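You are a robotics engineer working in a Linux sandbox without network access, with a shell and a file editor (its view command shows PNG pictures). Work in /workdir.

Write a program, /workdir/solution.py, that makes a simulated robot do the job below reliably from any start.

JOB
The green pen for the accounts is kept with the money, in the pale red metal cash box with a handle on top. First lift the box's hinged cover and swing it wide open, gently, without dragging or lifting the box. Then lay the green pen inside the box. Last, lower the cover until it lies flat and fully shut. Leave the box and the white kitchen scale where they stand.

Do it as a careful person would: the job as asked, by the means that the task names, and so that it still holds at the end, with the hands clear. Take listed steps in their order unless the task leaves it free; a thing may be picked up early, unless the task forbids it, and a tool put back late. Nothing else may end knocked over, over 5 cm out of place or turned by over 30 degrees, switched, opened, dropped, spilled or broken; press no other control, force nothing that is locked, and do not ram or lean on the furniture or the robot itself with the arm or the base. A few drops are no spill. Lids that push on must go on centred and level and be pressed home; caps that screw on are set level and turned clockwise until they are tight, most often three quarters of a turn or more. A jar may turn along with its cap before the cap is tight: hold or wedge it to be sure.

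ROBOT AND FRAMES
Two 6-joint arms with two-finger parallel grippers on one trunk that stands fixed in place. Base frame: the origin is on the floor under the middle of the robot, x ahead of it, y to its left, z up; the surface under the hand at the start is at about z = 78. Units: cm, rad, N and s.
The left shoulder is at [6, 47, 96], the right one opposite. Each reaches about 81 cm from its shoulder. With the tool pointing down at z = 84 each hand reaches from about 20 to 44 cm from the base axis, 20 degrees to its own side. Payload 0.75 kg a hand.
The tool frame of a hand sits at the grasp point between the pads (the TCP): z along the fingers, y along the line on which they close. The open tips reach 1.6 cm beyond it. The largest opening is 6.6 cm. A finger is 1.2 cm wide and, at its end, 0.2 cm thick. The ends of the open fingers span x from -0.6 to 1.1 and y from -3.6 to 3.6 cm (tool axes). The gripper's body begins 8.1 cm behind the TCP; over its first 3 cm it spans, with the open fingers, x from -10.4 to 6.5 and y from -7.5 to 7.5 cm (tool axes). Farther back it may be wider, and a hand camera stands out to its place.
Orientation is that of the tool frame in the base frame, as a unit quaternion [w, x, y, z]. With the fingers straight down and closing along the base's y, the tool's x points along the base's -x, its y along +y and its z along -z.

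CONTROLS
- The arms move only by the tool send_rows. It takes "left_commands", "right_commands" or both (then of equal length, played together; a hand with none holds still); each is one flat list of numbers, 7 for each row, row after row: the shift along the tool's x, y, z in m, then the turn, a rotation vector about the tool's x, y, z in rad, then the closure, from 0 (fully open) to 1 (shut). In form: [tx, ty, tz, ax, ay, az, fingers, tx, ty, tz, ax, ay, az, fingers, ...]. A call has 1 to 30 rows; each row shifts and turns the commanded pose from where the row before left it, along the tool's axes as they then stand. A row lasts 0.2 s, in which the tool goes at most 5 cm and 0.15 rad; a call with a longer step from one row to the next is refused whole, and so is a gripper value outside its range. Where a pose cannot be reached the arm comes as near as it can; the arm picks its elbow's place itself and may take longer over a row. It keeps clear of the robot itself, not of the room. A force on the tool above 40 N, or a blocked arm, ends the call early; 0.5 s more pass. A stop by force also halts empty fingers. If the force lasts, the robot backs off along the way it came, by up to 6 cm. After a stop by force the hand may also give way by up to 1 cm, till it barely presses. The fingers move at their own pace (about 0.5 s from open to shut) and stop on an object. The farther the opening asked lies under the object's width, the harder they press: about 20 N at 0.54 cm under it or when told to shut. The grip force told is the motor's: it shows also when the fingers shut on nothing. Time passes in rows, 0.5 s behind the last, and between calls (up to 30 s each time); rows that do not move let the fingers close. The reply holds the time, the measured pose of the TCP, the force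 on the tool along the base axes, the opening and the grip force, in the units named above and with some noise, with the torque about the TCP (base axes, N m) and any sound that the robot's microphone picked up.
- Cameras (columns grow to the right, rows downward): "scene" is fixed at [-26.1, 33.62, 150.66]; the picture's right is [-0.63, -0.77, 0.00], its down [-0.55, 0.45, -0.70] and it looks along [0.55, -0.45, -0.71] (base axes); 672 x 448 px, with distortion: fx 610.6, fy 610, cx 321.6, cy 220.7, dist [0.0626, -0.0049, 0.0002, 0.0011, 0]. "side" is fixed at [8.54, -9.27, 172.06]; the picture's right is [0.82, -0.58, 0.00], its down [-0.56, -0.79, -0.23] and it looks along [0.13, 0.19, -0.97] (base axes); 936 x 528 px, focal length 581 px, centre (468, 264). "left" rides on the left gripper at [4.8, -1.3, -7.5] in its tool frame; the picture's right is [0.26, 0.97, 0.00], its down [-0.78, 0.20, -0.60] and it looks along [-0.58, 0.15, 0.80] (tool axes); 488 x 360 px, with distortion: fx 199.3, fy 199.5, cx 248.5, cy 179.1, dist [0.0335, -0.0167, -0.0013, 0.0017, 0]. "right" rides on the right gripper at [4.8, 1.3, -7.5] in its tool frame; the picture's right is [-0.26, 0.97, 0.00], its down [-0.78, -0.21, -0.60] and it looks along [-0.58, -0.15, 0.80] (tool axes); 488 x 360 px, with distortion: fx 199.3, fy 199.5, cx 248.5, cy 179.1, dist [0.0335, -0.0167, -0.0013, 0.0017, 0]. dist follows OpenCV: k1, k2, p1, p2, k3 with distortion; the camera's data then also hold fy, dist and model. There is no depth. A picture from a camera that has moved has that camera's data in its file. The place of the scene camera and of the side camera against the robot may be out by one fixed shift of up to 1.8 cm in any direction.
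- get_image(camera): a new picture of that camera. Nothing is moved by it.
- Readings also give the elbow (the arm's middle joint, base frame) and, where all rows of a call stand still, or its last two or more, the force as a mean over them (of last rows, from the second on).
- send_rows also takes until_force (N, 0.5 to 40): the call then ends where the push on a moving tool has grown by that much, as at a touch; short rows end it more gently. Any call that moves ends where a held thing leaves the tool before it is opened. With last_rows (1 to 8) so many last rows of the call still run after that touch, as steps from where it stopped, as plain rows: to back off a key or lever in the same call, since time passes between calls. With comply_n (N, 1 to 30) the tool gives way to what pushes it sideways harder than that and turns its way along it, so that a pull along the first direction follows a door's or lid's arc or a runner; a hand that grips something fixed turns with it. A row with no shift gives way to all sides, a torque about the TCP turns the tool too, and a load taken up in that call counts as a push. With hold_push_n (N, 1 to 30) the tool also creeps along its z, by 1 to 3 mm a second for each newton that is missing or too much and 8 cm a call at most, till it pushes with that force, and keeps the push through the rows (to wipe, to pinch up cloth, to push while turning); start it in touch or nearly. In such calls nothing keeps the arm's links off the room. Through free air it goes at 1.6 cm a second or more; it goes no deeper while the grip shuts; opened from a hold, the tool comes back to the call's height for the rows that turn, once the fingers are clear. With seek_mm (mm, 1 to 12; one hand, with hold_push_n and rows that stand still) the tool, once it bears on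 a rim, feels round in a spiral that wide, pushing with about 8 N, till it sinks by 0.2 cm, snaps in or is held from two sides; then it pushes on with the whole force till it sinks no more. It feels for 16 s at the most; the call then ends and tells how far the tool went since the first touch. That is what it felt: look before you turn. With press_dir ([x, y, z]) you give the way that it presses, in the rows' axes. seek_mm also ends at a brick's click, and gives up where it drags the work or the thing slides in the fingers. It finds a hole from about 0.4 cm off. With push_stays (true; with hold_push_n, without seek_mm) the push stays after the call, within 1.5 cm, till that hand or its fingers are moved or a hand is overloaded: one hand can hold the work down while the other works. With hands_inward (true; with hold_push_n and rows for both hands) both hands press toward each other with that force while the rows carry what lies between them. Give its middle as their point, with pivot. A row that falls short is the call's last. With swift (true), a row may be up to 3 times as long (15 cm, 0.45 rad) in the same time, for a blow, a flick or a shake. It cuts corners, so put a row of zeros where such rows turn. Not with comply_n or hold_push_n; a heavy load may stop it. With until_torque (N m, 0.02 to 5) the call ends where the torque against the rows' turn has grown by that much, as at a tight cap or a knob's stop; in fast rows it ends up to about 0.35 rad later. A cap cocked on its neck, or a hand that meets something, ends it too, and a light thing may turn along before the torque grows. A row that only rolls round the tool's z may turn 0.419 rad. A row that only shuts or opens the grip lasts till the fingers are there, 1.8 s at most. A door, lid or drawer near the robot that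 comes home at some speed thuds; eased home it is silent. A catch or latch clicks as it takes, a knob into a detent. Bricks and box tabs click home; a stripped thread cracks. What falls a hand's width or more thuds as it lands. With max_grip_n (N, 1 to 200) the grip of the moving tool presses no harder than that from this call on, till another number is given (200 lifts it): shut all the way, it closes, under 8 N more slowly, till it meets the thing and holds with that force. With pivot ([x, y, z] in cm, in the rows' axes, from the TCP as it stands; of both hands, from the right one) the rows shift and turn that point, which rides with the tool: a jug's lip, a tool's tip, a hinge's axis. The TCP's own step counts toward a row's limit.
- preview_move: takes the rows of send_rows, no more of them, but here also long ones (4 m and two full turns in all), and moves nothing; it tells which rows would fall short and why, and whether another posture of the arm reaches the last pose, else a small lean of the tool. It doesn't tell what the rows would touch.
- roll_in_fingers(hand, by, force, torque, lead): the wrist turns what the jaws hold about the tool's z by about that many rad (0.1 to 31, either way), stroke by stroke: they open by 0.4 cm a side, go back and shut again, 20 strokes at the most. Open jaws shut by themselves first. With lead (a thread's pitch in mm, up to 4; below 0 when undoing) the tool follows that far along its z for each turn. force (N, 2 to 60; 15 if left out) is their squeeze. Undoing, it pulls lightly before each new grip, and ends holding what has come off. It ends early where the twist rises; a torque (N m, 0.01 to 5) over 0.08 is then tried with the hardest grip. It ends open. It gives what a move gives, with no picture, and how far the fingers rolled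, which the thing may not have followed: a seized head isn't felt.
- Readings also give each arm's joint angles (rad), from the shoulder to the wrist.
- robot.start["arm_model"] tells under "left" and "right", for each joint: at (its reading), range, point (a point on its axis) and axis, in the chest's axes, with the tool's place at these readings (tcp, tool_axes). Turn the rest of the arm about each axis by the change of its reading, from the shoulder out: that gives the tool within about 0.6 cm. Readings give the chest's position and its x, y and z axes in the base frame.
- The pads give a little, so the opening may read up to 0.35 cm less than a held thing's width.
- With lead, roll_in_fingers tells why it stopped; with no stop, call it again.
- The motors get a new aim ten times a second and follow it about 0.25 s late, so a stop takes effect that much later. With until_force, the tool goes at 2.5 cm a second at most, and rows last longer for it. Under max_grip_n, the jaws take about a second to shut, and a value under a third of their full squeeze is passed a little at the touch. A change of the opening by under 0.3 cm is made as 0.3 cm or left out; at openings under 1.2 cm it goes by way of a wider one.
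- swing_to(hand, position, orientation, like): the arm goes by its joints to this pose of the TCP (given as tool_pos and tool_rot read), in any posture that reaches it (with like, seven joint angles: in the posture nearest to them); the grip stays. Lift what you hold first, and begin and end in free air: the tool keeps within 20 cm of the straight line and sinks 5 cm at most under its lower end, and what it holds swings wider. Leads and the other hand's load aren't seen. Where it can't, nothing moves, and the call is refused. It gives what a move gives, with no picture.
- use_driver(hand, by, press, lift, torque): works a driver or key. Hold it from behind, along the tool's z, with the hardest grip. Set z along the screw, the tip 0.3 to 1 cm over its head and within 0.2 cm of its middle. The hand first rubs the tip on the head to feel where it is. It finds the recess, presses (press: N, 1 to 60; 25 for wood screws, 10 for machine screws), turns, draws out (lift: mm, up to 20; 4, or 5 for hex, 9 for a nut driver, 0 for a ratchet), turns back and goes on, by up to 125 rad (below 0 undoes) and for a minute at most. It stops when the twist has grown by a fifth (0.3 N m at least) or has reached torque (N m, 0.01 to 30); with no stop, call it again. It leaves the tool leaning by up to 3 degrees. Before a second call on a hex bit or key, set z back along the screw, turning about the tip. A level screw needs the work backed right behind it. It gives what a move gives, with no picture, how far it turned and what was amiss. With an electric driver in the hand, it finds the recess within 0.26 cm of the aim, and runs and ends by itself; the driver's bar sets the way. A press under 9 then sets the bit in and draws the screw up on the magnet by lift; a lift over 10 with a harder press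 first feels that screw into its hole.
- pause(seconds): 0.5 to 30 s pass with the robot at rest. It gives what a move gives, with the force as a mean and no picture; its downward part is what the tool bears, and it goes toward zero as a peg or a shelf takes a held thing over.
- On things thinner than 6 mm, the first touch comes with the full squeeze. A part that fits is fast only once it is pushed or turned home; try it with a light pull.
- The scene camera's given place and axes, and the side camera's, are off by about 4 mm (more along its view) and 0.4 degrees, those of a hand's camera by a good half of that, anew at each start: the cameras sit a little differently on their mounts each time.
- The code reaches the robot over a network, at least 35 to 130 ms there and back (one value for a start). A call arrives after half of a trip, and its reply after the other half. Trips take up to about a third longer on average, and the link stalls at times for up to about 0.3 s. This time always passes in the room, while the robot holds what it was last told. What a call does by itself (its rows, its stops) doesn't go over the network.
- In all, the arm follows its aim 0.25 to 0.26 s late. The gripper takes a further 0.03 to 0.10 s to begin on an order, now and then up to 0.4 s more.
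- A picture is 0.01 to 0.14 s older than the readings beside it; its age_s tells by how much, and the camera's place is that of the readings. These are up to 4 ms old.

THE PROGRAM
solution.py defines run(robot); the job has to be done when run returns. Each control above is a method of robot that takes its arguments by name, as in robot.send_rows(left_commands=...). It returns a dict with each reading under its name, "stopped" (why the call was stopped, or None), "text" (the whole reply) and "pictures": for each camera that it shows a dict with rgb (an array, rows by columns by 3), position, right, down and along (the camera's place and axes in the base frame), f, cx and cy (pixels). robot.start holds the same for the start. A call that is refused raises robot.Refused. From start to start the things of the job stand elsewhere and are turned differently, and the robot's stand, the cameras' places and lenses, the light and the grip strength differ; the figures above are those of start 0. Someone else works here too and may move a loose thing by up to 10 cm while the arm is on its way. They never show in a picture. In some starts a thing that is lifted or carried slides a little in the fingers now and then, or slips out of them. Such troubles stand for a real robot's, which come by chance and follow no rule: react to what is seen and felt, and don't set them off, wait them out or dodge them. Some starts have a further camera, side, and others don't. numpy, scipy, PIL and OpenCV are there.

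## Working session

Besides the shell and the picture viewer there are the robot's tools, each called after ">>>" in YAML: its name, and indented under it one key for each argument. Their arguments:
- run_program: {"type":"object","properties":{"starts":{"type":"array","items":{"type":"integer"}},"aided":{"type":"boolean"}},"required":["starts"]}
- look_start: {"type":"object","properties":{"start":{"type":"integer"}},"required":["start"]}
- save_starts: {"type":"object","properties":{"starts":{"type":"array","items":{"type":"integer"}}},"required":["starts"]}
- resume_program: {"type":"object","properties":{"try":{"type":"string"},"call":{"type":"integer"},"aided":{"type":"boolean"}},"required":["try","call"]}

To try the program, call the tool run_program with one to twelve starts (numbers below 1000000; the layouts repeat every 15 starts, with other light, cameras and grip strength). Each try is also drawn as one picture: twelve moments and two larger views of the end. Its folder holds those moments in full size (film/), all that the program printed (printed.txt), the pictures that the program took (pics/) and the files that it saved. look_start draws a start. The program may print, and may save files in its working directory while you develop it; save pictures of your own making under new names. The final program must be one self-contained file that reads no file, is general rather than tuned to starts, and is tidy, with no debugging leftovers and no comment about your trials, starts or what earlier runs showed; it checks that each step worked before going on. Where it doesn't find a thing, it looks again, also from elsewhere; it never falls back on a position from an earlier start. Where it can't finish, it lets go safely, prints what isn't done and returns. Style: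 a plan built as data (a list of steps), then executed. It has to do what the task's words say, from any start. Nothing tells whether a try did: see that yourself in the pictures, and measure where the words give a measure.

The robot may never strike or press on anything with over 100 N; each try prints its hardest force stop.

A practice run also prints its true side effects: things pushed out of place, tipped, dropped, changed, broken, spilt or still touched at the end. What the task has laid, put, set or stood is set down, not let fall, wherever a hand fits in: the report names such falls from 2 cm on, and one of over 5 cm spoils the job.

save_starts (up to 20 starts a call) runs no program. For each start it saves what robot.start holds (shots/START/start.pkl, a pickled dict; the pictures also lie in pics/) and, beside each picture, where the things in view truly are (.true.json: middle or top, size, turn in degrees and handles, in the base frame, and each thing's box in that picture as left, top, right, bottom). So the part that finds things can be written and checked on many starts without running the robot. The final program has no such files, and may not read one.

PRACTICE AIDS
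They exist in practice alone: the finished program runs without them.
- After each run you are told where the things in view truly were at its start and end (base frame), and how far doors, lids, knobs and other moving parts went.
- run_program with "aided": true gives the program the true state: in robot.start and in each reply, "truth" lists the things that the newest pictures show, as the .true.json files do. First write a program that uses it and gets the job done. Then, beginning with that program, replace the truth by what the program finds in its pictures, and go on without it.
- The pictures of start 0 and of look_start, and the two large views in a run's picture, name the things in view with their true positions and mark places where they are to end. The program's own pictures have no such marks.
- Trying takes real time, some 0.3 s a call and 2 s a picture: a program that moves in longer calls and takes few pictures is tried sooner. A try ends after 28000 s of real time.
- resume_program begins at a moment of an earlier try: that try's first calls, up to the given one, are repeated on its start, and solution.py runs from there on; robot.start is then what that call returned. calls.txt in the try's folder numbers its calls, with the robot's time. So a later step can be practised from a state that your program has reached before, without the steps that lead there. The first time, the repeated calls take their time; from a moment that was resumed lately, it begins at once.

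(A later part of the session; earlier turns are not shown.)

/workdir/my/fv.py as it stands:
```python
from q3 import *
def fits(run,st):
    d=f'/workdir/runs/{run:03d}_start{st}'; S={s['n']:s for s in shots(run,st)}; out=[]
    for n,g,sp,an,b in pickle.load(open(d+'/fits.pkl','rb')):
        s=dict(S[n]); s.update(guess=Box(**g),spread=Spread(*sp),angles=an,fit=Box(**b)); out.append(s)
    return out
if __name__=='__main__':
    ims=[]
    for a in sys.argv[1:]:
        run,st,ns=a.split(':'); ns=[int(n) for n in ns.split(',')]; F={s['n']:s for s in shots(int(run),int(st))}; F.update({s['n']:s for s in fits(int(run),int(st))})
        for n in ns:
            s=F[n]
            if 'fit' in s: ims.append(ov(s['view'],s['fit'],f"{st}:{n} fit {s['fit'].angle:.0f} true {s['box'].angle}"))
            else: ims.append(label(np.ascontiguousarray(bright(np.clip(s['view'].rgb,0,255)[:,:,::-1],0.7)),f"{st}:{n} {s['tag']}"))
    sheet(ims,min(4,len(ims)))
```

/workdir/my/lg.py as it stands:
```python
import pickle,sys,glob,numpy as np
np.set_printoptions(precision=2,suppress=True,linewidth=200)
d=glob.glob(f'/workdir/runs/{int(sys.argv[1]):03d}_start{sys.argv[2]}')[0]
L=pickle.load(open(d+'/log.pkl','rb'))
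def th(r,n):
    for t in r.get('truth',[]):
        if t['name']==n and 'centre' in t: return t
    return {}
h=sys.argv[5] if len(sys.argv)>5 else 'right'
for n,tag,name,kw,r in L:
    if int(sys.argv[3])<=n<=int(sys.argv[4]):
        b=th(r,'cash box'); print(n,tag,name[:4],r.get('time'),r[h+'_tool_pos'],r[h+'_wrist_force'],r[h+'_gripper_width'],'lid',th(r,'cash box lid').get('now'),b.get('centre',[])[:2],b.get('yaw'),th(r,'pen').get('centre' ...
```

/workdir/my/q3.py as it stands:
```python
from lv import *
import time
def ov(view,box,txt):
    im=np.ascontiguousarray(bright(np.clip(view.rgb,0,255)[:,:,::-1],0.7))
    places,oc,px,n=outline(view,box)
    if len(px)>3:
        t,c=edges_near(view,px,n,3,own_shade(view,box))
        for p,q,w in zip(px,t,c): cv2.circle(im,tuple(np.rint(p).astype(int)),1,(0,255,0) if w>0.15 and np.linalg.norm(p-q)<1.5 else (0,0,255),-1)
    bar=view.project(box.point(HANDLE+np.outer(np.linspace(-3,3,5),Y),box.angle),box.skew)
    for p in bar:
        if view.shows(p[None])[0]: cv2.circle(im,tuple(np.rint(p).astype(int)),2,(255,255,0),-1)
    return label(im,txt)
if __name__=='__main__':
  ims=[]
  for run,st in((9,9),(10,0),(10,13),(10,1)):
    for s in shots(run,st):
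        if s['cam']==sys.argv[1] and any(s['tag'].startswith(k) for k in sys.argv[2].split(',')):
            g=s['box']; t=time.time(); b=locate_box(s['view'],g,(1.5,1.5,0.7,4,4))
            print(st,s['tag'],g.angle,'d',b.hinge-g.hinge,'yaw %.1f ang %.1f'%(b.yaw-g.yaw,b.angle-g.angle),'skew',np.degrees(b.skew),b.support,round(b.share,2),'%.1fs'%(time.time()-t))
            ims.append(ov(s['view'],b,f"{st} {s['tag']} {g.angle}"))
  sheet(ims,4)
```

>>> run_program:
  starts: [61,64,67,69,70,72,74]
  aided: true

```text
start 61: the program ran to its end; ended at 284 s after 231 calls; force stops 0; side effects: none; picture: runs/020_start61/film.png
truly, at the start (base frame, cm): cash box lid middle [39.9, -1.9, 84.7], turned to -0.0 degrees (shut 0.0, open 100.0); pen middle [29.9, -10.6, 78.5], turned -88.0 degrees; fenugreek drawer middle [53.2, -23.4, 111.9], slid to 0.0 (shut 0.0, open 11.3); pepper drawer middle [53.2, -23.4, 102.4], slid to 0.0 (shut 0.0, open 11.3); cardamom drawer middle [53.2, -11.1, 111.9], slid to 0.0 (shut 0.0, open 11.3); coriander drawer middle [53.2, -11.1, 102.4], slid to 0.0 (shut 0.0, open 11.3); cumin drawer middle [53.2, 1.2, 102.4], slid to 0.0 (shut 0.0, open 11.3); cloves drawer middle [53.2, 1.2, 111.9], slid to 0.0 (shut 0.0, open 11.3); turmeric drawer middle [53.2, 13.5, 102.4], slid to 0.0 (shut 0.0, open 11.3); curry powder drawer middle [53.2, 13.5, 111.9], slid to 0.0 (shut 0.0, open 11.3); peanuts drawer middle [53.2, -23.4, 121.4], slid to 0.0 (shut 0.0, open 11.3); dried anchovies drawer middle [53.2, -11.1, 121.4], slid to 0.0 (shut 0.0, open 11.3); sugar drawer middle [53.2, 1.2, 121.4], slid to 0.0 (shut 0.0, open 11.3); salt drawer middle [53.2, 13.5, 121.4], slid to 0.0 (shut 0.0, open 11.3); cash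 box middle [40.0, -1.9, 81.0], turned -90.0 degrees; kitchen scale tare button middle [41.4, -30.4, 79.9], slid to -0.0 (shut 0.0, open 0.2)
truly, at the end (base frame, cm): cash box lid middle [38.9, -1.5, 84.7], turned to -0.0 degrees (shut 0.0, open 100.0); pen middle [38.7, -1.3, 79.1], turned -88.0 degrees; kitchen scale tare button middle [41.4, -30.4, 79.9], slid to -0.0 (shut 0.0, open 0.2); coconut jam can middle [47.0, 30.2, 84.0], turned -81.0 degrees; sweet corn can middle [47.1, 38.1, 84.0], turned -95.0 degrees; turmeric drawer middle [53.2, 13.5, 102.4], slid to 0.0 (shut 0.0, open 11.3); lychees can middle [38.1, 54.6, 84.0], turned -98.0 degrees; curry powder drawer middle [53.2, 13.5, 111.9], slid to 0.0 (shut 0.0, open 11.3); pepper drawer middle [53.2, -23.4, 102.4], slid to 0.0 (shut 0.0, open 11.3); lychees can middle [47.0, 46.5, 84.0], turned -81.0 degrees; fenugreek drawer middle [53.2, -23.4, 111.9], slid to 0.0 (shut 0.0, open 11.3); salt drawer middle [53.2, 13.5, 121.4], slid to 0.0 (shut 0.0, open 11.3)
truly, parts that move: cash box lid turns from 0 (shut) to 100 (open) degrees: -0 at the start, -0 to 92 on the way, -0 at the end; fenugreek drawer slides from 0 (shut) to 113 (open) mm: 0 at the start, 0 to 0 on the way, 0 at the end; pepper drawer slides from 0 (shut) to 113 (open) mm: 0 at the start, 0 to 0 on the way, 0 at the end; cardamom drawer slides from 0 (shut) to 113 (open) mm: 0 at the start, 0 to 0 on the way, 0 at the end; coriander drawer slides from 0 (shut) to 113 (open) mm: 0 at the start, 0 to 0 on the way, 0 at the end; cumin drawer slides from 0 (shut) to 113 (open) mm: 0 at the start, 0 to 0 on the way, 0 at the end; cloves drawer slides from 0 (shut) to 113 (open) mm: 0 at the start, 0 to 0 on the way, 0 at the end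; turmeric drawer slides from 0 (shut) to 113 (open) mm: 0 at the start, 0 to 0 on the way, 0 at the end
Trouble in the step 'swing the cover wide open': the cover is not on the fork
Trouble in the step 'lower the cover': the right arm was stopped: stopped in row 2 (right hand): the held thing left the tool; the commanded pose is now the measured one
Done: the green pen is in the box and the cover is shut.

start 64: the program ran to its end; ended at 220 s after 181 calls; force stops 0; side effects: none; picture: runs/020_start64/film.png
truly, at the start (base frame, cm): cash box lid middle [35.8, 6.0, 84.7], turned to -0.0 degrees (shut 0.0, open 100.0); pen middle [28.3, -15.1, 78.5], turned 48.0 degrees; cardamom drawer middle [53.2, -11.1, 111.9], slid to 0.0 (shut 0.0, open 11.3); coriander drawer middle [53.2, -11.1, 102.4], slid to 0.0 (shut 0.0, open 11.3); curry powder drawer middle [53.2, 13.5, 111.9], slid to 0.0 (shut 0.0, open 11.3); salt drawer middle [53.2, 13.5, 121.4], slid to 0.0 (shut 0.0, open 11.3); dried anchovies drawer middle [53.2, -11.1, 121.4], slid to 0.0 (shut 0.0, open 11.3); fenugreek drawer middle [53.2, -23.4, 111.9], slid to 0.0 (shut 0.0, open 11.3); cloves drawer middle [53.2, 1.2, 111.9], slid to 0.0 (shut 0.0, open 11.3); pepper drawer middle [53.2, -23.4, 102.4], slid to 0.0 (shut 0.0, open 11.3); salt packet middle [55.0, 13.5, 119.9], turned -90.0 degrees; dried anchovies packet middle [55.0, -11.1, 119.9], turned -90.0 degrees; turmeric drawer middle [53.2, 13.5, 102.4], slid to 0.0 (shut 0.0, open 11.3); cumin drawer middle [53.2, 1.2, 102.4], slid to 0.0 (shut 0.0, open 11.3); peanuts drawer middle [53.2, -23.4, 121.4], slid to 0.0 (shut 0.0, open 11.3); sugar drawer middle [53.2, 1.2, 121.4], slid to 0.0 (shut 0.0,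 open 11.3)
truly, at the end (base frame, cm): cash box lid middle [35.9, 6.3, 84.7], turned to -0.0 degrees (shut 0.0, open 100.0); pen middle [36.0, 5.0, 79.0], turned 91.0 degrees; kitchen scale tare button middle [37.3, -22.5, 79.9], slid to -0.0 (shut 0.0, open 0.2); coconut jam can middle [47.0, 30.2, 84.0], turned -81.0 degrees; cash box middle [36.0, 6.3, 81.0], turned -89.0 degrees; sweet corn can middle [47.1, 38.1, 84.0], turned -95.0 degrees; lychees can middle [38.1, 54.6, 84.0], turned -98.0 degrees; turmeric drawer middle [53.2, 13.5, 102.4], slid to 0.0 (shut 0.0, open 11.3); curry powder drawer middle [53.2, 13.5, 111.9], slid to 0.0 (shut 0.0, open 11.3); lychees can middle [47.0, 46.5, 84.0], turned -81.0 degrees; pepper drawer middle [53.2, -23.4, 102.4], slid to 0.0 (shut 0.0, open 11.3); fenugreek drawer middle [53.2, -23.4, 111.9], slid to 0.0 (shut 0.0, open 11.3); pepper packet middle [55.0, -23.4, 100.9]
truly, parts that move: cash box lid turns from 0 (shut) to 100 (open) degrees: -0 at the start, -0 to 92.8 on the way, -0 at the end; cardamom drawer slides from 0 (shut) to 113 (open) mm: 0 at the start, 0 to 0 on the way, 0 at the end; coriander drawer slides from 0 (shut) to 113 (open) mm: 0 at the start, 0 to 0 on the way, 0 at the end; curry powder drawer slides from 0 (shut) to 113 (open) mm: 0 at the start, 0 to 0 on the way, 0 at the end; salt drawer slides from 0 (shut) to 113 (open) mm: 0 at the start, 0 to 0 on the way, 0 at the end; dried anchovies drawer slides from 0 (shut) to 113 (open) mm: 0 at the start, 0 to 0 on the way, 0 at the end; fenugreek drawer slides from 0 (shut) to 113 (open) mm: 0 at the start, 0 to 0 on the way, 0 at the end; cloves drawer slides from 0 (shut) to 113 (open) mm: 0 at the start, 0 to 0 on the way,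 0 at the end
Done: the green pen is in the box and the cover is shut.

start 67: the program ran to its end; ended at 227 s after 180 calls; force stops 0; side effects: none; picture: runs/020_start67/film.png
truly, at the start (base frame, cm): cash box lid middle [39.9, -1.6, 84.7], turned to -0.0 degrees (shut 0.0, open 100.0); pen middle [27.9, -19.4, 78.5], turned 128.0 degrees; fenugreek drawer middle [53.2, -23.5, 111.9], slid to 0.0 (shut 0.0, open 11.3); cardamom drawer middle [53.2, -11.2, 111.9], slid to 0.0 (shut 0.0, open 11.3); pepper drawer middle [53.2, -23.5, 102.4], slid to 0.0 (shut 0.0, open 11.3); turmeric drawer middle [53.2, 13.4, 102.4], slid to 0.0 (shut 0.0, open 11.3); fenugreek packet middle [55.0, -23.5, 110.4], turned -90.0 degrees; curry powder drawer middle [53.2, 13.4, 111.9], slid to 0.0 (shut 0.0, open 11.3); coriander drawer middle [53.2, -11.2, 102.4], slid to 0.0 (shut 0.0, open 11.3); peanuts drawer middle [53.2, -23.5, 121.4], slid to 0.0 (shut 0.0, open 11.3); cardamom packet middle [55.0, -11.2, 110.4], turned -90.0 degrees; cumin drawer middle [53.2, 1.1, 102.4], slid to 0.0 (shut 0.0, open 11.3); cloves drawer middle [53.2, 1.1, 111.9], slid to 0.0 (shut 0.0, open 11.3); dried anchovies drawer middle [53.2, -11.2, 121.4], slid to 0.0 (shut 0.0, open 11.3); curry powder packet middle [55.0, 13.4, 110.4], turned -90.0 degrees; cloves packet middle [55.0, 1.1, 110.4], turned -90.0 degrees
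truly, at the end (base frame, cm): cash box lid middle [40.3, -0.6, 84.7], turned to -0.0 degrees (shut 0.0, open 100.0); pen middle [40.5, -1.7, 79.0], turned 89.0 degrees; kitchen scale tare button middle [41.4, -30.1, 79.9], slid to -0.0 (shut 0.0, open 0.2); coconut jam can middle [47.0, 30.2, 84.0], turned -81.0 degrees; sweet corn can middle [47.1, 38.1, 84.0], turned -95.0 degrees; lychees can middle [38.1, 54.6, 84.0], turned -98.0 degrees; turmeric drawer middle [53.2, 13.4, 102.4], slid to 0.0 (shut 0.0, open 11.3); curry powder drawer middle [53.2, 13.4, 111.9], slid to 0.0 (shut 0.0, open 11.3); lychees can middle [47.0, 46.5, 84.0], turned -81.0 degrees; curry powder packet middle [55.0, 13.4, 110.4], turned -90.0 degrees; pepper drawer middle [53.2, -23.5, 102.4], slid to 0.0 (shut 0.0, open 11.3); fenugreek drawer middle [53.2, -23.5, 111.9], slid to 0.0 (shut 0.0, open 11.3); salt drawer middle [53.2, 13.4, 121.4], slid to 0.0 (shut 0.0, open 11.3)
truly, parts that move: cash box lid turns from 0 (shut) to 100 (open) degrees: -0 at the start, -0 to 91.8 on the way, -0 at the end; fenugreek drawer slides from 0 (shut) to 113 (open) mm: 0 at the start, 0 to 0 on the way, 0 at the end; cardamom drawer slides from 0 (shut) to 113 (open) mm: 0 at the start, 0 to 0 on the way, 0 at the end; pepper drawer slides from 0 (shut) to 113 (open) mm: 0 at the start, 0 to 0 on the way, 0 at the end; turmeric drawer slides from 0 (shut) to 113 (open) mm: 0 at the start, 0 to 0 on the way, 0 at the end; curry powder drawer slides from 0 (shut) to 113 (open) mm: 0 at the start, 0 to 0 on the way, 0 at the end; coriander drawer slides from 0 (shut) to 113 (open) mm: 0 at the start, 0 to 0 on the way, 0 at the end; peanuts drawer slides from 0 (shut) to 113 (open) mm: 0 at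 the start, 0 to 0 on the way, 0 at the end
Trouble in the step 'lower the cover': the right arm was stopped: stopped in row 1 (right hand): the held thing left the tool; the commanded pose is now the measured one
Done: the green pen is in the box and the cover is shut.

start 69: the program ran to its end; ended at 212 s after 172 calls; force stops 0; side effects: none; picture: runs/020_start69/film.png
truly, at the start (base frame, cm): cash box lid middle [34.9, 6.5, 84.7], turned to -0.0 degrees (shut 0.0, open 100.0); pen middle [24.8, -18.7, 78.5], turned 101.0 degrees; cardamom drawer middle [48.2, -6.2, 111.9], slid to 0.0 (shut 0.0, open 11.3); fenugreek drawer middle [48.2, -18.5, 111.9], slid to 0.0 (shut 0.0, open 11.3); curry powder drawer middle [48.2, 18.4, 111.9], slid to 0.0 (shut 0.0, open 11.3); cloves drawer middle [48.2, 6.1, 111.9], slid to 0.0 (shut 0.0, open 11.3); coriander drawer middle [48.2, -6.2, 102.4], slid to 0.0 (shut 0.0, open 11.3); cardamom packet middle [50.0, -6.2, 110.4], turned -90.0 degrees; turmeric drawer middle [48.2, 18.4, 102.4], slid to 0.0 (shut 0.0, open 11.3); pepper drawer middle [48.2, -18.5, 102.4], slid to 0.0 (shut 0.0, open 11.3); dried anchovies drawer middle [48.2, -6.2, 121.4], slid to 0.0 (shut 0.0, open 11.3); fenugreek packet middle [50.0, -18.5, 110.4], turned -90.0 degrees; cumin drawer middle [48.2, 6.1, 102.4], slid to 0.0 (shut 0.0, open 11.3); peanuts drawer middle [48.2, -18.5, 121.4], slid to 0.0 (shut 0.0, open 11.3); salt drawer middle [48.2, 18.4, 121.4], slid to 0.0 (shut 0.0, open 11.3); sugar drawer middle [48.2, 6.1, 121.4], slid to 0.0 (shut 0.0, open 11.3)
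truly, at the end (base frame, cm): cash box lid middle [34.5, 6.7, 84.7], turned to -0.0 degrees (shut 0.0, open 100.0); pen middle [33.8, 6.0, 79.2], turned 91.0 degrees; coconut jam can middle [42.0, 35.2, 84.0], turned -81.0 degrees; turmeric drawer middle [48.2, 18.4, 102.4], slid to 0.0 (shut 0.0, open 11.3); kitchen scale tare button middle [36.4, -22.0, 79.9], slid to -0.0 (shut 0.0, open 0.2); curry powder drawer middle [48.2, 18.4, 111.9], slid to 0.0 (shut 0.0, open 11.3); sweet corn can middle [42.1, 43.1, 84.0], turned -95.0 degrees; cash box middle [34.6, 6.7, 81.0], turned -89.0 degrees; salt drawer middle [48.2, 18.4, 121.4], slid to 0.0 (shut 0.0, open 11.3); cumin drawer middle [48.2, 6.1, 102.4], slid to 0.0 (shut 0.0, open 11.3); pepper drawer middle [48.2, -18.5, 102.4], slid to 0.0 (shut 0.0, open 11.3); cloves drawer middle [48.2, 6.1, 111.9], slid to 0.0 (shut 0.0, open 11.3); fenugreek drawer middle [48.2, -18.5, 111.9], slid to 0.0 (shut 0.0, open 11.3); cumin packet middle [50.0, 6.1, 100.9]; lychees can middle [42.0, 51.5, 84.0], turned -81.0 degrees; pepper packet middle [50.0, -18.5, 100.9]
truly, parts that move: cash box lid turns from 0 (shut) to 100 (open) degrees: -0 at the start, -0 to 93.5 on the way, -0 at the end; cardamom drawer slides from 0 (shut) to 113 (open) mm: 0 at the start, 0 to 0 on the way, 0 at the end; fenugreek drawer slides from 0 (shut) to 113 (open) mm: 0 at the start, 0 to 0 on the way, 0 at the end; curry powder drawer slides from 0 (shut) to 113 (open) mm: 0 at the start, 0 to 0 on the way, 0 at the end; cloves drawer slides from 0 (shut) to 113 (open) mm: 0 at the start, 0 to 0 on the way, 0 at the end; coriander drawer slides from 0 (shut) to 113 (open) mm: 0 at the start, 0 to 0 on the way, 0 at the end; turmeric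 drawer slides from 0 (shut) to 113 (open) mm: 0 at the start, 0 to 0 on the way, 0 at the end; pepper drawer slides from 0 (shut) to 113 (open) mm: 0 at the start, 0 to 0 on the way, 0 at the end
Done: the green pen is in the box and the cover is shut.

start 70: the program ran to its end; ended at 208 s after 170 calls; force stops 0; side effects: none; picture: runs/020_start70/film.png
truly, at the start (base frame, cm): cash box lid middle [34.8, 1.0, 84.7], turned to -0.0 degrees (shut 0.0, open 100.0); pen middle [26.7, -20.8, 78.5], turned 66.0 degrees; coriander drawer middle [53.2, -16.1, 102.4], slid to 0.0 (shut 0.0, open 11.3); cardamom drawer middle [53.2, -16.1, 111.9], slid to 0.0 (shut 0.0, open 11.3); cardamom packet middle [55.0, -16.1, 110.4], turned -90.0 degrees; coriander packet middle [55.0, -16.1, 100.9]; pepper drawer middle [53.2, -28.4, 102.4], slid to 0.0 (shut 0.0, open 11.3); fenugreek drawer middle [53.2, -28.4, 111.9], slid to 0.0 (shut 0.0, open 11.3); curry powder drawer middle [53.2, 8.5, 111.9], slid to 0.0 (shut 0.0, open 11.3); cumin drawer middle [53.2, -3.8, 102.4], slid to 0.0 (shut 0.0, open 11.3); turmeric drawer middle [53.2, 8.5, 102.4], slid to 0.0 (shut 0.0, open 11.3); cloves drawer middle [53.2, -3.8, 111.9], slid to 0.0 (shut 0.0, open 11.3); fenugreek packet middle [55.0, -28.4, 110.4], turned -90.0 degrees; dried anchovies drawer middle [53.2, -16.1, 121.4], slid to 0.0 (shut 0.0, open 11.3); pepper packet middle [55.0, -28.4, 100.9]; dried anchovies packet middle [55.0, -16.1, 119.9], turned -90.0 degrees
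truly, at the end (base frame, cm): cash box lid middle [34.6, 1.3, 84.7], turned to -0.0 degrees (shut 0.0, open 100.0); pen middle [35.2, 0.7, 79.0], turned 91.0 degrees; kitchen scale tare button middle [36.3, -27.5, 79.9], slid to -0.0 (shut 0.0, open 0.2); lychees can middle [38.1, 49.6, 84.0], turned -98.0 degrees; coconut jam can middle [47.0, 25.2, 84.0], turned -81.0 degrees; sweet corn can middle [47.1, 33.1, 84.0], turned -95.0 degrees; lychees can middle [47.0, 41.5, 84.0], turned -81.0 degrees; cash box middle [34.8, 1.3, 81.0], turned -90.0 degrees; pepper drawer middle [53.2, -28.4, 102.4], slid to 0.0 (shut 0.0, open 11.3); fenugreek drawer middle [53.2, -28.4, 111.9], slid to 0.0 (shut 0.0, open 11.3); kitchen scale middle [44.9, -22.0, 78.9], turned -90.0 degrees; evaporated milk can middle [37.9, 57.5, 84.0], turned -95.0 degrees; pepper packet middle [55.0, -28.4, 100.9]; turmeric drawer middle [53.2, 8.5, 102.4], slid to 0.0 (shut 0.0, open 11.3); fenugreek packet middle [55.0, -28.4, 110.4], turned -90.0 degrees; curry powder drawer middle [53.2, 8.5, 111.9], slid to 0.0 (shut 0.0, open 11.3)
truly, parts that move: cash box lid turns from 0 (shut) to 100 (open) degrees: -0 at the start, -0 to 93.8 on the way, -0 at the end; coriander drawer slides from 0 (shut) to 113 (open) mm: 0 at the start, 0 to 0 on the way, 0 at the end; cardamom drawer slides from 0 (shut) to 113 (open) mm: 0 at the start, 0 to 0 on the way, 0 at the end; pepper drawer slides from 0 (shut) to 113 (open) mm: 0 at the start, 0 to 0 on the way, 0 at the end; fenugreek drawer slides from 0 (shut) to 113 (open) mm: 0 at the start, 0 to 0 on the way, 0 at the end; curry powder drawer slides from 0 (shut) to 113 (open) mm: 0 at the start, 0 to 0 on the way, 0 at the end; cumin drawer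 slides from 0 (shut) to 113 (open) mm: 0 at the start, 0 to 0 on the way, 0 at the end; turmeric drawer slides from 0 (shut) to 113 (open) mm: 0 at the start, 0 to 0 on the way, 0 at the end
Done: the green pen is in the box and the cover is shut.

start 72: the program ran to its end; ended at 223 s after 179 calls; force stops 0; side effects: none; picture: runs/020_start72/film.png
truly, at the start (base frame, cm): cash box lid middle [39.9, -11.1, 84.7], turned to -0.0 degrees (shut 0.0, open 100.0); pen middle [28.2, -41.3, 78.5], turned 84.0 degrees; nasi lemak packet middle [41.5, 51.4, 114.3]; nasi lemak packet middle [41.7, 62.1, 114.3]; packet tray middle [47.0, 57.0, 113.1], turned -90.0 degrees; nasi lemak packet middle [52.2, 51.5, 114.3]; dried anchovies drawer middle [53.2, -31.2, 121.4], slid to 0.0 (shut 0.0, open 11.3); cardamom drawer middle [53.2, -31.2, 111.9], slid to 0.0 (shut 0.0, open 11.3); nasi lemak packet middle [52.1, 62.1, 114.3]; dried anchovies packet middle [55.0, -31.2, 119.9], turned -90.0 degrees; nasi lemak packet middle [41.7, 72.7, 114.3]; sugar drawer middle [53.2, -18.9, 121.4], slid to 0.0 (shut 0.0, open 11.3); sesame drawer middle [53.2, -31.2, 130.9], slid to 0.0 (shut 0.0, open 11.3); peanuts drawer middle [53.2, -43.5, 121.4], slid to 0.0 (shut 0.0, open 11.3); cloves drawer middle [53.2, -18.9, 111.9], slid to 0.0 (shut 0.0, open 11.3); fenugreek drawer middle [53.2, -43.5, 111.9], slid to 0.0 (shut 0.0, open 11.3)
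truly, at the end (base frame, cm): cash box lid middle [40.4, -11.2, 84.7], turned to -0.0 degrees (shut 0.0, open 100.0); pen middle [40.3, -12.0, 79.2], turned 90.0 degrees; lychees can middle [38.1, 34.6, 84.0], turned -98.0 degrees; evaporated milk can middle [37.9, 42.5, 84.0], turned -95.0 degrees; kitchen scale tare button middle [41.4, -39.6, 79.9], slid to -0.0 (shut 0.0, open 0.2); nasi lemak packet middle [41.5, 51.4, 114.3]; lychees can middle [47.0, 26.5, 84.0], turned -81.0 degrees; coconut jam can middle [37.9, 50.9, 84.0], turned -91.0 degrees; lychees can middle [47.2, 34.5, 84.0], turned -81.0 degrees; sweet corn can middle [47.1, 18.1, 84.0], turned -95.0 degrees; pepper drawer middle [53.2, -43.5, 102.4], slid to 0.0 (shut 0.0, open 11.3); coriander drawer middle [53.2, -31.2, 102.4], slid to 0.0 (shut 0.0, open 11.3); fenugreek drawer middle [53.2, -43.5, 111.9], slid to 0.0 (shut 0.0, open 11.3); evaporated milk can middle [47.2, 42.6, 84.0], turned -82.0 degrees; cardamom drawer middle [53.2, -31.2, 111.9], slid to 0.0 (shut 0.0, open 11.3); coconut jam can middle [47.0, 10.2, 84.0], turned -81.0 degrees
truly, parts that move: cash box lid turns from 0 (shut) to 100 (open) degrees: -0 at the start, -0 to 91.3 on the way, -0 at the end; dried anchovies drawer slides from 0 (shut) to 113 (open) mm: 0 at the start, 0 to 0 on the way, 0 at the end; cardamom drawer slides from 0 (shut) to 113 (open) mm: 0 at the start, 0 to 0 on the way, 0 at the end; sugar drawer slides from 0 (shut) to 113 (open) mm: 0 at the start, 0 to 0 on the way, 0 at the end; sesame drawer slides from 0 (shut) to 113 (open) mm: 0 at the start, 0 to 0 on the way, 0 at the end; peanuts drawer slides from 0 (shut) to 113 (open) mm: 0 at the start, 0 to 0 on the way, 0 at the end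; cloves drawer slides from 0 (shut) to 113 (open) mm: 0 at the start, 0 to 0 on the way, 0 at the end; fenugreek drawer slides from 0 (shut) to 113 (open) mm: 0 at the start, 0 to 0 on the way, 0 at the end
Trouble in the step 'lower the cover': the right arm was stopped: stopped in row 3 (right hand): the held thing left the tool; the commanded pose is now the measured one
Done: the green pen is in the box and the cover is shut.

start 74: the program ran to its end; ended at 224 s after 175 calls; force stops 0; side effects: none; picture: runs/020_start74/film.png
truly, at the start (base frame, cm): cash box lid middle [33.8, 6.0, 84.7], turned to -0.0 degrees (shut 0.0, open 100.0); pen middle [27.8, -16.2, 78.5], turned -112.0 degrees; coriander drawer middle [53.2, -11.2, 102.4], slid to 0.0 (shut 0.0, open 11.3); cardamom drawer middle [53.2, -11.2, 111.9], slid to 0.0 (shut 0.0, open 11.3); pepper drawer middle [53.2, -23.5, 102.4], slid to 0.0 (shut 0.0, open 11.3); fenugreek drawer middle [53.2, -23.5, 111.9], slid to 0.0 (shut 0.0, open 11.3); pepper packet middle [55.0, -23.5, 100.9]; dried anchovies drawer middle [53.2, -11.2, 121.4], slid to 0.0 (shut 0.0, open 11.3); cumin drawer middle [53.2, 1.1, 102.4], slid to 0.0 (shut 0.0, open 11.3); cloves drawer middle [53.2, 1.1, 111.9], slid to 0.0 (shut 0.0, open 11.3); peanuts drawer middle [53.2, -23.5, 121.4], slid to 0.0 (shut 0.0, open 11.3); kitchen scale tare button middle [35.3, -22.5, 79.9], slid to -0.0 (shut 0.0, open 0.2); turmeric drawer middle [53.2, 13.4, 102.4], slid to 0.0 (shut 0.0, open 11.3); curry powder drawer middle [53.2, 13.4, 111.9], slid to 0.0 (shut 0.0, open 11.3); cash box middle [33.9, 6.0, 81.0], turned -90.0 degrees; kitchen scale middle [43.9, -17.0, 78.9], turned -90.0 degrees
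truly, at the end (base frame, cm): cash box lid middle [33.5, 6.3, 84.7], turned to -0.0 degrees (shut 0.0, open 100.0); pen middle [32.6, 5.7, 79.1], turned -89.0 degrees; kitchen scale tare button middle [35.3, -22.5, 79.9], slid to -0.0 (shut 0.0, open 0.2); cash box middle [33.7, 6.3, 81.0], turned -90.0 degrees; coconut jam can middle [47.0, 30.2, 84.0], turned -81.0 degrees; sweet corn can middle [47.1, 38.1, 84.0], turned -95.0 degrees; turmeric drawer middle [53.2, 13.4, 102.4], slid to 0.0 (shut 0.0, open 11.3); lychees can middle [38.1, 54.6, 84.0], turned -98.0 degrees; pepper drawer middle [53.2, -23.5, 102.4], slid to 0.0 (shut 0.0, open 11.3); curry powder drawer middle [53.2, 13.4, 111.9], slid to 0.0 (shut 0.0, open 11.3); lychees can middle [47.0, 46.5, 84.0], turned -81.0 degrees; fenugreek drawer middle [53.2, -23.5, 111.9], slid to 0.0 (shut 0.0, open 11.3); kitchen scale middle [43.9, -17.0, 78.9], turned -90.0 degrees; pepper packet middle [55.0, -23.5, 100.9]
truly, parts that move: cash box lid turns from 0 (shut) to 100 (open) degrees: -0 at the start, -0 to 92.6 on the way, -0 at the end; coriander drawer slides from 0 (shut) to 113 (open) mm: 0 at the start, 0 to 0 on the way, 0 at the end; cardamom drawer slides from 0 (shut) to 113 (open) mm: 0 at the start, 0 to 0 on the way, 0 at the end; pepper drawer slides from 0 (shut) to 113 (open) mm: 0 at the start, 0 to 0 on the way, 0 at the end; fenugreek drawer slides from 0 (shut) to 113 (open) mm: 0 at the start, 0 to 0 on the way, 0 at the end; dried anchovies drawer slides from 0 (shut) to 113 (open) mm: 0 at the start, 0 to 0 on the way, 0 at the end; cumin drawer slides from 0 (shut) to 113 (open) mm: 0 at the start, 0 to 0 on the way, 0 at the end; cloves drawer slides from 0 (shut) to 113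 (open) mm: 0 at the start, 0 to 0 on the way, 0 at the end
Done: the green pen is in the box and the cover is shut.
```

```bash
cd /workdir/my; python3 sm.py 20; grep -H '!!' ../runs/020_*/out.txt; sed -n 1,32p ../runs/020_start61/out.txt; python3 lg.py 20 61 28 54
```

```text
020_start61 moved [-1.   0.7] up 0.0 tilt 0 drop 26 F 26 {'lift_cover': 1.9, 'hand_cover_ove': 0.3, 'shut_cover': 0.4} ['47hand_cover_over'] weak ['110:97/0.43', '112:81/0.33', '114:162/0.67'] off ['6:3.6/-0.0', '44:-8.7/31.0', '51:-5.4/-0.0', '89:29.4/32.6', '112:86.0/92.0', '114:96.0/92.0', '160:95.4/92.0', '164:89.4/92.0', '178:74.5/78.2', '228:-5.0/-0.0']
020_start64 moved [0.1 0.3] up 0.0 tilt 0 drop 0 F 21 {'lift_cover': 0.8, 'shut_cover': 0.4} [] weak ['55:77/0.66'] off ['148:25.1/27.8']
020_start67 moved [0.5 1. ] up 0.0 tilt 0 drop 2 F 28 {'lift_cover': 1.0, 'swing_cover_do': 1.0, 'shut_cover': 0.4} [] weak [] off ['6:3.1/-0.0', '114:88.4/91.8', '125:75.3/77.9', '127:74.5/77.9']
020_start69 moved [-0.4  0.2] up 0.0 tilt 0 drop 1 F 27 {'lift_cover': 0.7, 'shut_cover': 0.3} [] weak ['53:76/0.65'] off ['113:101.7/93.5']
020_start70 moved [-0.1  0.3] up 0.0 tilt 0 drop 0 F 21 {'lift_cover': 0.4} [] weak ['36:99/0.65'] off []
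020_start72 moved [0.6 0.1] up 0.0 tilt 0 drop 0 F 28 {'lift_cover': 0.9, 'swing_cover_do': 0.6, 'shut_cover': 0.3} ['170release_handle'] weak ['34:76/0.66', '139:69/0.77', '141:56/0.66'] off ['46:24.8/30.5', '127:70.3/77.0', '133:37.8/43.1', '135:28.5/33.8', '139:28.1/32.4', '141:29.1/32.4']
020_start74 moved [-0.2  0.3] up 0.0 tilt 0 drop 4 F 21 {'lift_cover': 0.7} [] weak ['68:72/0.32'] off ['68:95.4/92.6']
../runs/020_start61/out.txt:!! 47 hand_cover_over ['heard: thud']
../runs/020_start61/out.txt:!! 174 swing_cover_down ['stopped in row 2 (right hand): the held thing left the tool; the commanded pose is now the measured one']
../runs/020_start67/out.txt:!! 123 swing_cover_down ['stopped in row 1 (right hand): the held thing left the tool; the commanded pose is now the measured one']
../runs/020_start72/out.txt:!! 123 swing_cover_down ['stopped in row 3 (right hand): the held thing left the tool; the commanded pose is now the measured one']
../runs/020_start72/out.txt:!! 170 release_handle ['heard: thud']
4 find_box t=7 w 6.59 6.59 fork None | lid -0.0 box [47.1, -1.9] 0 pen ([29.9, -10.6, 78.5], -88.0, 0)
   6 fit d[ 0.73  1.2  -2.09] yaw -0.4 ang 3.6 (-0.0) skew[-0.6  0.6 -4.7] 110 0.96 
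6 watch_box t=15 w 6.59 6.59 fork None | lid -0.0 box [47.1, -1.9] 0 pen ([29.9, -10.6, 78.5], -88.0, 0)
   9 fit d[ 1.22  1.56 -0.71] yaw -0.5 ang 0.1 (-0.0) skew[-0.8 -3.3 -4.6] 128 0.97 
   11 fit d[ 1.11  1.57 -0.67] yaw -0.6 ang 0.1 (-0.0) skew[-0.5 -3.4 -4.4] 124 0.95 
14 take_handle t=25 w 0.53 6.59 fork None | lid -0.0 box [47.1, -1.9] 0 pen ([29.9, -10.6, 78.5], -88.0, 0)
28 lift_cover t=39 w 0.54 6.59 fork None | lid 30.3 box [46.8, -1.6] 0 pen ([29.9, -10.6, 78.5], -88.0, 0)
   32 fit d[-2.03  2.45  0.23] yaw -0.4 ang 29.6 (30.7) skew[ 0.7 -1.  -6.5] 137 0.83 
   35 fit d[-2.12  2.51  0.24] yaw -0.4 ang 29.0 (30.7) skew[ 1.5 -1.2 -6.4] 104 0.68 
36 fork_cover t=49 w 0.53 4.59 fork 29 | lid 30.7 box [46.8, -1.6] 0 pen ([29.9, -10.6, 78.5], -88.0, 0)
   44 fit d[1.44 2.07 0.73] yaw -0.4 ang -8.7 (31.0) skew[-0.6 -4.2 -5.7] 96 0.77 
!! 47 hand_cover_over ['heard: thud']
47 hand_cover_over t=63 w 6.59 4.59 fork None | lid -0.0 box [46.8, -1.8] 0 pen ([29.9, -10.6, 78.5], -88.0, 0)
PRINT 47 Trouble in the step 'swing the cover wide open': the cover is not on the fork
49 rest_right t=68 w 6.59 4.59 fork None | lid -0.0 box [46.8, -1.8] 0 pen ([29.9, -10.6, 78.5], -88.0, 0)
   51 fit d[2.9  1.93 1.51] yaw -0.4 ang -5.4 (-0.0) skew[-0.2 -8.8 -5.3] 118 0.96 
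51 watch_box t=68 w 6.59 4.59 fork None | lid -0.0 box [46.8, -1.8] 0 pen ([29.9, -10.6, 78.5], -88.0, 0)
   53 fit d[ 1.04  1.41 -0.65] yaw -0.5 ang -0.2 (-0.0) skew[-0.2 -4.1 -3.9] 121 0.93 
   56 fit d[ 1.19  1.56 -0.64] yaw -0.4 ang -0.2 (-0.0) skew[-0.7 -3.6 -4.5] 121 0.97 
59 take_handle t=79 w 0.56 4.59 fork None | lid 0.6 box [46.9, -1.8] 0 pen ([29.9, -10.6, 78.5], -88.0, 0)
73 lift_cover t=93 w 0.58 4.59 fork None | lid 32.3 box [46.4, -1.3] 1 pen ([29.9, -10.6, 78.5], -88.0, 0)
   77 fit d[-2.15  1.77 -0.32] yaw -0.4 ang 33.2 (32.3) skew[ 1.7  1.5 -7.7] 144 0.86 
   80 fit d[-2.14  1.92 -0.16] yaw -0.3 ang 32.5 (32.3) skew[ 0.6 -0.2 -8.1] 116 0.75 
81 fork_cover t=104 w 0.58 4.59 fork 32 | lid 32.3 box [46.4, -1.3] 1 pen ([29.9, -10.6, 78.5], -88.0, 0)
   89 fit d[2.95 1.81 0.17] yaw -0.4 ang 29.4 (32.6) skew[-0.4 -6.2 -4.7] 80 0.81 
89 hand_cover_over t=112 w 6.58 4.62 fork 43 | lid 32.6 box [46.4, -1.3] 1 pen ([29.9, -10.6, 78.5], -88.0, 0)
   94 fit d[-2.49  3.18 -0.08] yaw -0.2 ang 76.2 (76.0) skew[ 1.2  1.  -8.7] 107 0.75 
   97 fit d[-2.46  3.21  0.06] yaw -0.2 ang 89.5 (89.6) skew[ 1.5  0.4 -8.7] 96 0.77 
   99 fit d[-2.58  3.24 -0.04] yaw -0.1 ang 91.7 (91.7) skew[ 1.2  0.5 -8.7] 90 0.76 
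99 swing_cover_up t=122 w 6.58 4.61 fork 92 | lid 91.7 box [46.5, -1.3] 1 pen ([29.9, -10.6, 78.5], -88.0, 0)
102 draw_fork_out t=127 w 6.58 6.59 fork None | lid 92.0 box [46.5, -1.3] 1 pen ([29.9, -10.6, 78.5], -88.0, 0)
   103 fit d[-2.19  3.01  0.17] yaw -0.4 ang 92.0 (92.0) skew[ 0.4 -0.9 -9.2] 157 0.92 
28 lift_cover send 39.0 [13.88, -40.01, 101.81] [3.0, 2.9, -0.2] 6.59 lid 30.3 [39.7, -1.6] -90.0 [29.9, -10.6, 78.5]
29 fork_cover swin 42.2 [23.85, -21.69, 97.03] [-0.1, -0.2, 10.5] 6.59 lid 30.6 [39.7, -1.6] -90.0 [29.9, -10.6, 78.5]
30 fork_cover send 43.6 [31.2, -20.86, 91.16] [-7.3, -4.1, 7.0] 4.59 lid 30.6 [39.7, -1.6] -90.0 [29.9, -10.6, 78.5]
31 fork_cover send 44.4 [31.67, -20.73, 91.41] [-7.6, -2.4, 5.9] 4.59 lid 30.7 [39.7, -1.6] -90.0 [29.9, -10.6, 78.5]
32 fork_cover get_ 44.4 [31.67, -20.73, 91.41] [-7.6, -2.4, 5.9] 4.59 lid 30.7 [39.7, -1.6] -90.0 [29.9, -10.6, 78.5]
33 fork_cover send 46.3 [33.54, -13.6, 91.28] [-7.3, -6.5, 3.2] 4.59 lid 30.7 [39.7, -1.6] -90.0 [29.9, -10.6, 78.5]
34 fork_cover send 47.1 [33.62, -13.22, 91.39] [-5.8, -4.7, -0.3] 4.59 lid 30.7 [39.7, -1.6] -90.0 [29.9, -10.6, 78.5]
35 fork_cover get_ 47.1 [33.62, -13.22, 91.39] [-5.8, -4.7, -0.3] 4.59 lid 30.7 [39.7, -1.6] -90.0 [29.9, -10.6, 78.5]
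36 fork_cover send 49.3 [36.59, -8.51, 89.75] [-5.9, -9.2, 5.4] 4.59 lid 30.7 [39.7, -1.6] -90.0 [29.9, -10.6, 78.5]
37 hand_cover_over send 50.3 [38.1, -8.13, 89.12] [-7.0, -5.8, 6.3] 4.59 lid 30.8 [39.7, -1.6] -90.0 [29.9, -10.6, 78.5]
38 hand_cover_over send 51.3 [38.55, -8.08, 89.73] [-8.7, -4.8, 4.6] 4.62 lid 30.8 [39.7, -1.6] -90.0 [29.9, -10.6, 78.5]
39 hand_cover_over send 53.0 [38.58, -8.07, 89.74] [-8.7, -3.9, 4.7] 4.64 lid 30.8 [39.7, -1.6] -90.0 [29.9, -10.6, 78.5]
40 hand_cover_over send 54.2 [38.59, -8.07, 89.74] [-6.6, -4.1, 4.2] 4.62 lid 30.8 [39.7, -1.6] -90.0 [29.9, -10.6, 78.5]
41 hand_cover_over send 55.2 [38.6, -8.07, 89.73] [-7.2, -4.1, 4.4] 4.62 lid 30.9 [39.7, -1.6] -90.0 [29.9, -10.6, 78.5]
42 hand_cover_over send 56.2 [38.61, -8.06, 89.73] [-6.9, -3.0, 4.7] 4.62 lid 30.9 [39.7, -1.6] -90.0 [29.9, -10.6, 78.5]
43 hand_cover_over send 57.4 [38.63, -8.06, 89.74] [-5.7, -3.0, 3.9] 4.62 lid 31.0 [39.8, -1.6] -90.0 [29.9, -10.6, 78.5]
44 hand_cover_over get_ 57.4 [38.63, -8.06, 89.74] [-5.7, -3.0, 3.9] 4.62 lid 31.0 [39.8, -1.6] -90.0 [29.9, -10.6, 78.5]
45 hand_cover_over send 59.9 [38.65, -8.05, 89.74] [-6.1, -3.8, 4.2] 4.62 lid 31.1 [39.8, -1.6] -90.0 [29.9, -10.6, 78.5]
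46 hand_cover_over send 61.3 [36.93, -11.24, 89.86] [7.4, 9.0, -11.0] 4.62 lid 25.9 [39.7, -1.8] -90.0 [29.9, -10.6, 78.5]
47 hand_cover_over send 62.9 [31.94, -17.9, 95.38] [8.1, 6.9, -8.8] 4.59 lid -0.0 [39.7, -1.8] -90.0 [29.9, -10.6, 78.5]
48 rest_right send 64.3 [23.85, -21.46, 96.58] [8.8, 8.0, -6.1] 4.59 lid -0.0 [39.7, -1.8] -90.0 [29.9, -10.6, 78.5]
49 rest_right swin 67.5 [13.92, -40.01, 101.5] [0.5, 4.7, -8.4] 4.59 lid -0.0 [39.7, -1.8] -90.0 [29.9, -10.6, 78.5]
50 watch_box send 68.3 [13.92, -40.02, 101.52] [0.4, 5.0, -7.0] 4.59 lid -0.0 [39.7, -1.8] -90.0 [29.9, -10.6, 78.5]
51 watch_box get_ 68.3 [13.92, -40.02, 101.52] [0.4, 5.0, -7.0] 4.59 lid -0.0 [39.7, -1.8] -90.0 [29.9, -10.6, 78.5]
52 take_handle send 71.1 [13.95, -40.0, 101.59] [1.8, 3.7, -4.8] 4.59 lid -0.0 [39.7, -1.8] -90.0 [29.9, -10.6, 78.5]
53 take_handle get_ 71.1 [13.95, -40.0, 101.59] [1.8, 3.7, -4.8] 4.59 lid -0.0 [39.7, -1.8] -90.0 [29.9, -10.6, 78.5]
54 take_handle send 72.7 [13.96, -40.0, 101.61] [1.9, 4.1, -4.7] 4.59 lid -0.0 [39.7, -1.8] -90.0 [29.9, -10.6, 78.5]
```

```bash
cd /workdir/my; python3 fv.py 20:61:44,89,110,112,114,160 20:72:46,127,133,139,141 20:74:68; sed -n 32,80p ../runs/020_start61/out.txt | cut -c1-150
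```

```text
   103 fit d[-2.19  3.01  0.17] yaw -0.4 ang 92.0 (92.0) skew[ 0.4 -0.9 -9.2] 157 0.92 
103 check_open t=127 w 6.58 6.59 fork None | lid 92.0 box [46.5, -1.3] 1 pen ([29.9, -10.6, 78.5], -88.0, 0)
106 rest_hands t=136 w 6.58 6.59 fork None | lid 92.0 box [46.5, -1.3] 1 pen ([29.9, -10.6, 78.5], -88.0, 0)
   110 fit d[-1.24  0.43 -2.05] yaw -0.4 ang 92.1 (92.0) skew[-0.   6.4 -0.1] 97 0.43 BAD
   112 fit d[ 0.64  0.55 -1.15] yaw -0.4 ang 86.0 (92.0) skew[ 2.7 -1.5 -1.4] 81 0.33 BAD
   114 fit d[-0.91  0.89 -0.87] yaw -0.4 ang 96.0 (92.0) skew[ 4.   7.8 -1. ] 162 0.67 
   116 fit d[ 0.54  0.65 -0.03] yaw -0.3 ang 91.8 (92.0) skew[ 3.4  3.2 -4.4] 203 0.90 
   117 pens [(array([30.3 , -9.4 , 78.47]), 89, 7.4, -0.06)] ([29.9, -10.6, 78.5], -88.0)
117 look_into_box t=146 w 6.58 6.59 fork None | lid 92.0 box [46.5, -1.3] 1 pen ([29.9, -10.6, 78.5], -88.0, 0)
   119 pens [(array([ 31.73, -12.18,  78.47]), 87, 6.7, -0.72)] ([29.9, -10.6, 78.5], -88.0)
119 find_pen t=149 w 6.58 6.59 fork None | lid 92.0 box [46.5, -1.3] 1 pen ([29.9, -10.6, 78.5], -88.0, 0)
   122 pens [(array([ 30.23, -11.04,  78.47]), 88, 7.3, -0.43)] ([29.9, -10.6, 78.5], -88.0)
   124 pens [(array([ 29.74, -10.9 ,  78.47]), 89, 7.4, -0.29)] ([29.9, -10.6, 78.5], -88.0)
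   126 pens [(array([ 29.73, -10.9 ,  78.47]), 89, 7.4, -0.31)] ([29.9, -10.6, 78.5], -88.0)
126 close_in_on_pen t=155 w 6.58 3.52 fork None | lid 92.0 box [46.5, -1.3] 1 pen ([29.9, -10.6, 78.5], -88.0, 0)
142 grip_pen t=170 w 6.58 0.86 fork None | lid 92.0 box [46.5, -1.3] 1 pen ([30.0, -10.5, 78.5], -90.0, 0)
145 pick_up_pen t=174 w 6.58 0.86 fork None | lid 92.0 box [46.5, -1.3] 1 pen ([31.9, -10.1, 82.7], -89.0, 2)
147 raise_right t=176 w 6.58 0.86 fork None | lid 92.0 box [46.5, -1.3] 1 pen ([31.7, -10.0, 88.8], -89.0, 4)
157 raise_right t=190 w 6.58 2.16 fork None | lid 92.0 box [46.5, -1.3] 1 pen ([39.1, -1.3, 79.1], -89.0, 17)
   160 fit d[-0.45  0.59 -0.3 ] yaw -0.4 ang 95.4 (92.0) skew[ 4.1  6.2 -3.2] 204 0.88 
   161 pens [(array([38.68, -0.75, 78.8 ]), 89, 7.6, -0.91)] ([39.1, -1.3, 79.1], -89.0)
161 lay_pen t=192 w 6.58 6.59 fork None | lid 92.0 box [46.5, -1.3] 1 pen ([39.1, -1.3, 79.1], -89.0, 17)
162 rest_right t=196 w 6.58 6.59 fork None | lid 92.0 box [46.5, -1.3] 1 pen ([39.1, -1.3, 79.1], -89.0, 17)
   164 fit d[ 2.3   1.18 -0.2 ] yaw -0.4 ang 89.4 (92.0) skew[-0.4 -5.  -6.2] 141 0.86 
164 watch_box t=199 w 6.58 6.59 fork None | lid 92.0 box [46.5, -1.3] 1 pen ([39.1, -1.3, 79.1], -89.0, 17)
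   168 fit d[-1.95  3.19  0.  ] yaw -0.4 ang 92.6 (92.0) skew[-0.6 -0.3 -9.2] 164 0.91 
   171 fit d[-2.3   3.26 -0.07] yaw -0.5 ang 91.8 (92.0) skew[ 0.5 -0.2 -9.3] 129 0.90 
172 fork_cover t=211 w 6.58 6.59 fork 92 | lid 92.0 box [46.5, -1.3] 1 pen ([39.1, -1.3, 79.1], -89.0, 17)
!! 174 swing_cover_down ['stopped in row 2 (right hand): the held thing left the tool; the commanded pose is now the measured one']
174 swing_cover_down t=214 w 6.58 4.4 fork 84 | lid 78.2 box [46.6, -1.1] 2 pen ([39.2, -1.2, 79.1], -88.0, 17)
PRINT 174 Trouble in the step 'lower the cover': the right arm was stopped: stopped in row 2 (right hand): the held thing left the tool; the commanded
   176 fit d[ 1.93  1.45 -0.65] yaw -0.4 ang 76.4 (78.2) skew[ 0.5 -3.8 -6.2] 134 0.91 
176 watch_box t=214 w 6.58 4.4 fork 84 | lid 78.2 box [46.6, -1.1] 2 pen ([39.2, -1.2, 79.1], -88.0, 17)
   178 fit d[ 1.8   1.95 -0.6 ] yaw -0.4 ang 74.5 (78.2) skew[ 1.3 -3.4 -6.2] 133 0.92 
178 watch_box t=216 w 6.58 4.4 fork 84 | lid 78.2 box [46.6, -1.1] 2 pen ([39.2, -1.2, 79.1], -88.0, 17)
   184 fit d[ 1.89  1.69 -0.61] yaw -0.7 ang 42.2 (43.1) skew[ 0.9 -3.6 -6.1] 93 0.95 
   187 fit d[ 1.9   1.72 -0.56] yaw -0.4 ang 30.0 (31.0) skew[ 0.7 -3.6 -6.1] 81 0.82 
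188 swing_cover_down t=227 w 6.58 2.43 fork 34 | lid 29.3 box [46.6, -1.1] 2 pen ([39.2, -1.2, 79.1], -88.0, 17)
   191 fit d[ 1.1   1.3  -0.72] yaw -0.5 ang 28.6 (29.2) skew[ 0.4 -4.3 -5.2] 86 0.74 
   194 fit d[ 0.96  1.21 -0.74] yaw -0.4 ang 29.3 (29.3) skew[-0.5 -3.7 -5.4] 92 0.70 
198 take_handle t=238 w 0.48 2.45 fork 34 | lid 29.7 box [46.6, -1.1] 2 pen ([39.2, -1.2, 79.1], -88.0, 17)
201 draw_fork_out t=242 w 0.46 4.66 fork None | lid 29.4 box [46.6, -1.1] 2 pen ([39.2, -1.2, 79.1], -88.0, 17)
221 shut_cover t=267 w 0.46 4.66 fork None | lid -0.0 box [46.2, -1.2] 2 pen ([38.8, -1.3, 79.1], -88.0, 17)
226 release_handle t=274 w 2.96 4.66 fork None | lid -0.0 box [46.1, -1.2] 2 pen ([38.7, -1.3, 79.1], -88.0, 17)
   228 fit d[2.79 1.29 1.17] yaw -0.4 ang -5.0 (-0.0) skew[ 0. -8. -7.] 116 0.94 
228 check_shut t=275 w 6.56 4.66 fork None | lid -0.0 box [46.1, -1.2] 2 pen ([38.7, -1.3, 79.1], -88.0, 17)
231 rest_hands t=284 w 6.56 4.66 fork None | lid -0.0 box [46.1, -1.2] 2 pen ([38.7, -1.3, 79.1], -88.0, 17)
PRINT 231 Done: the green pen is in the box and the cover is shut.
```

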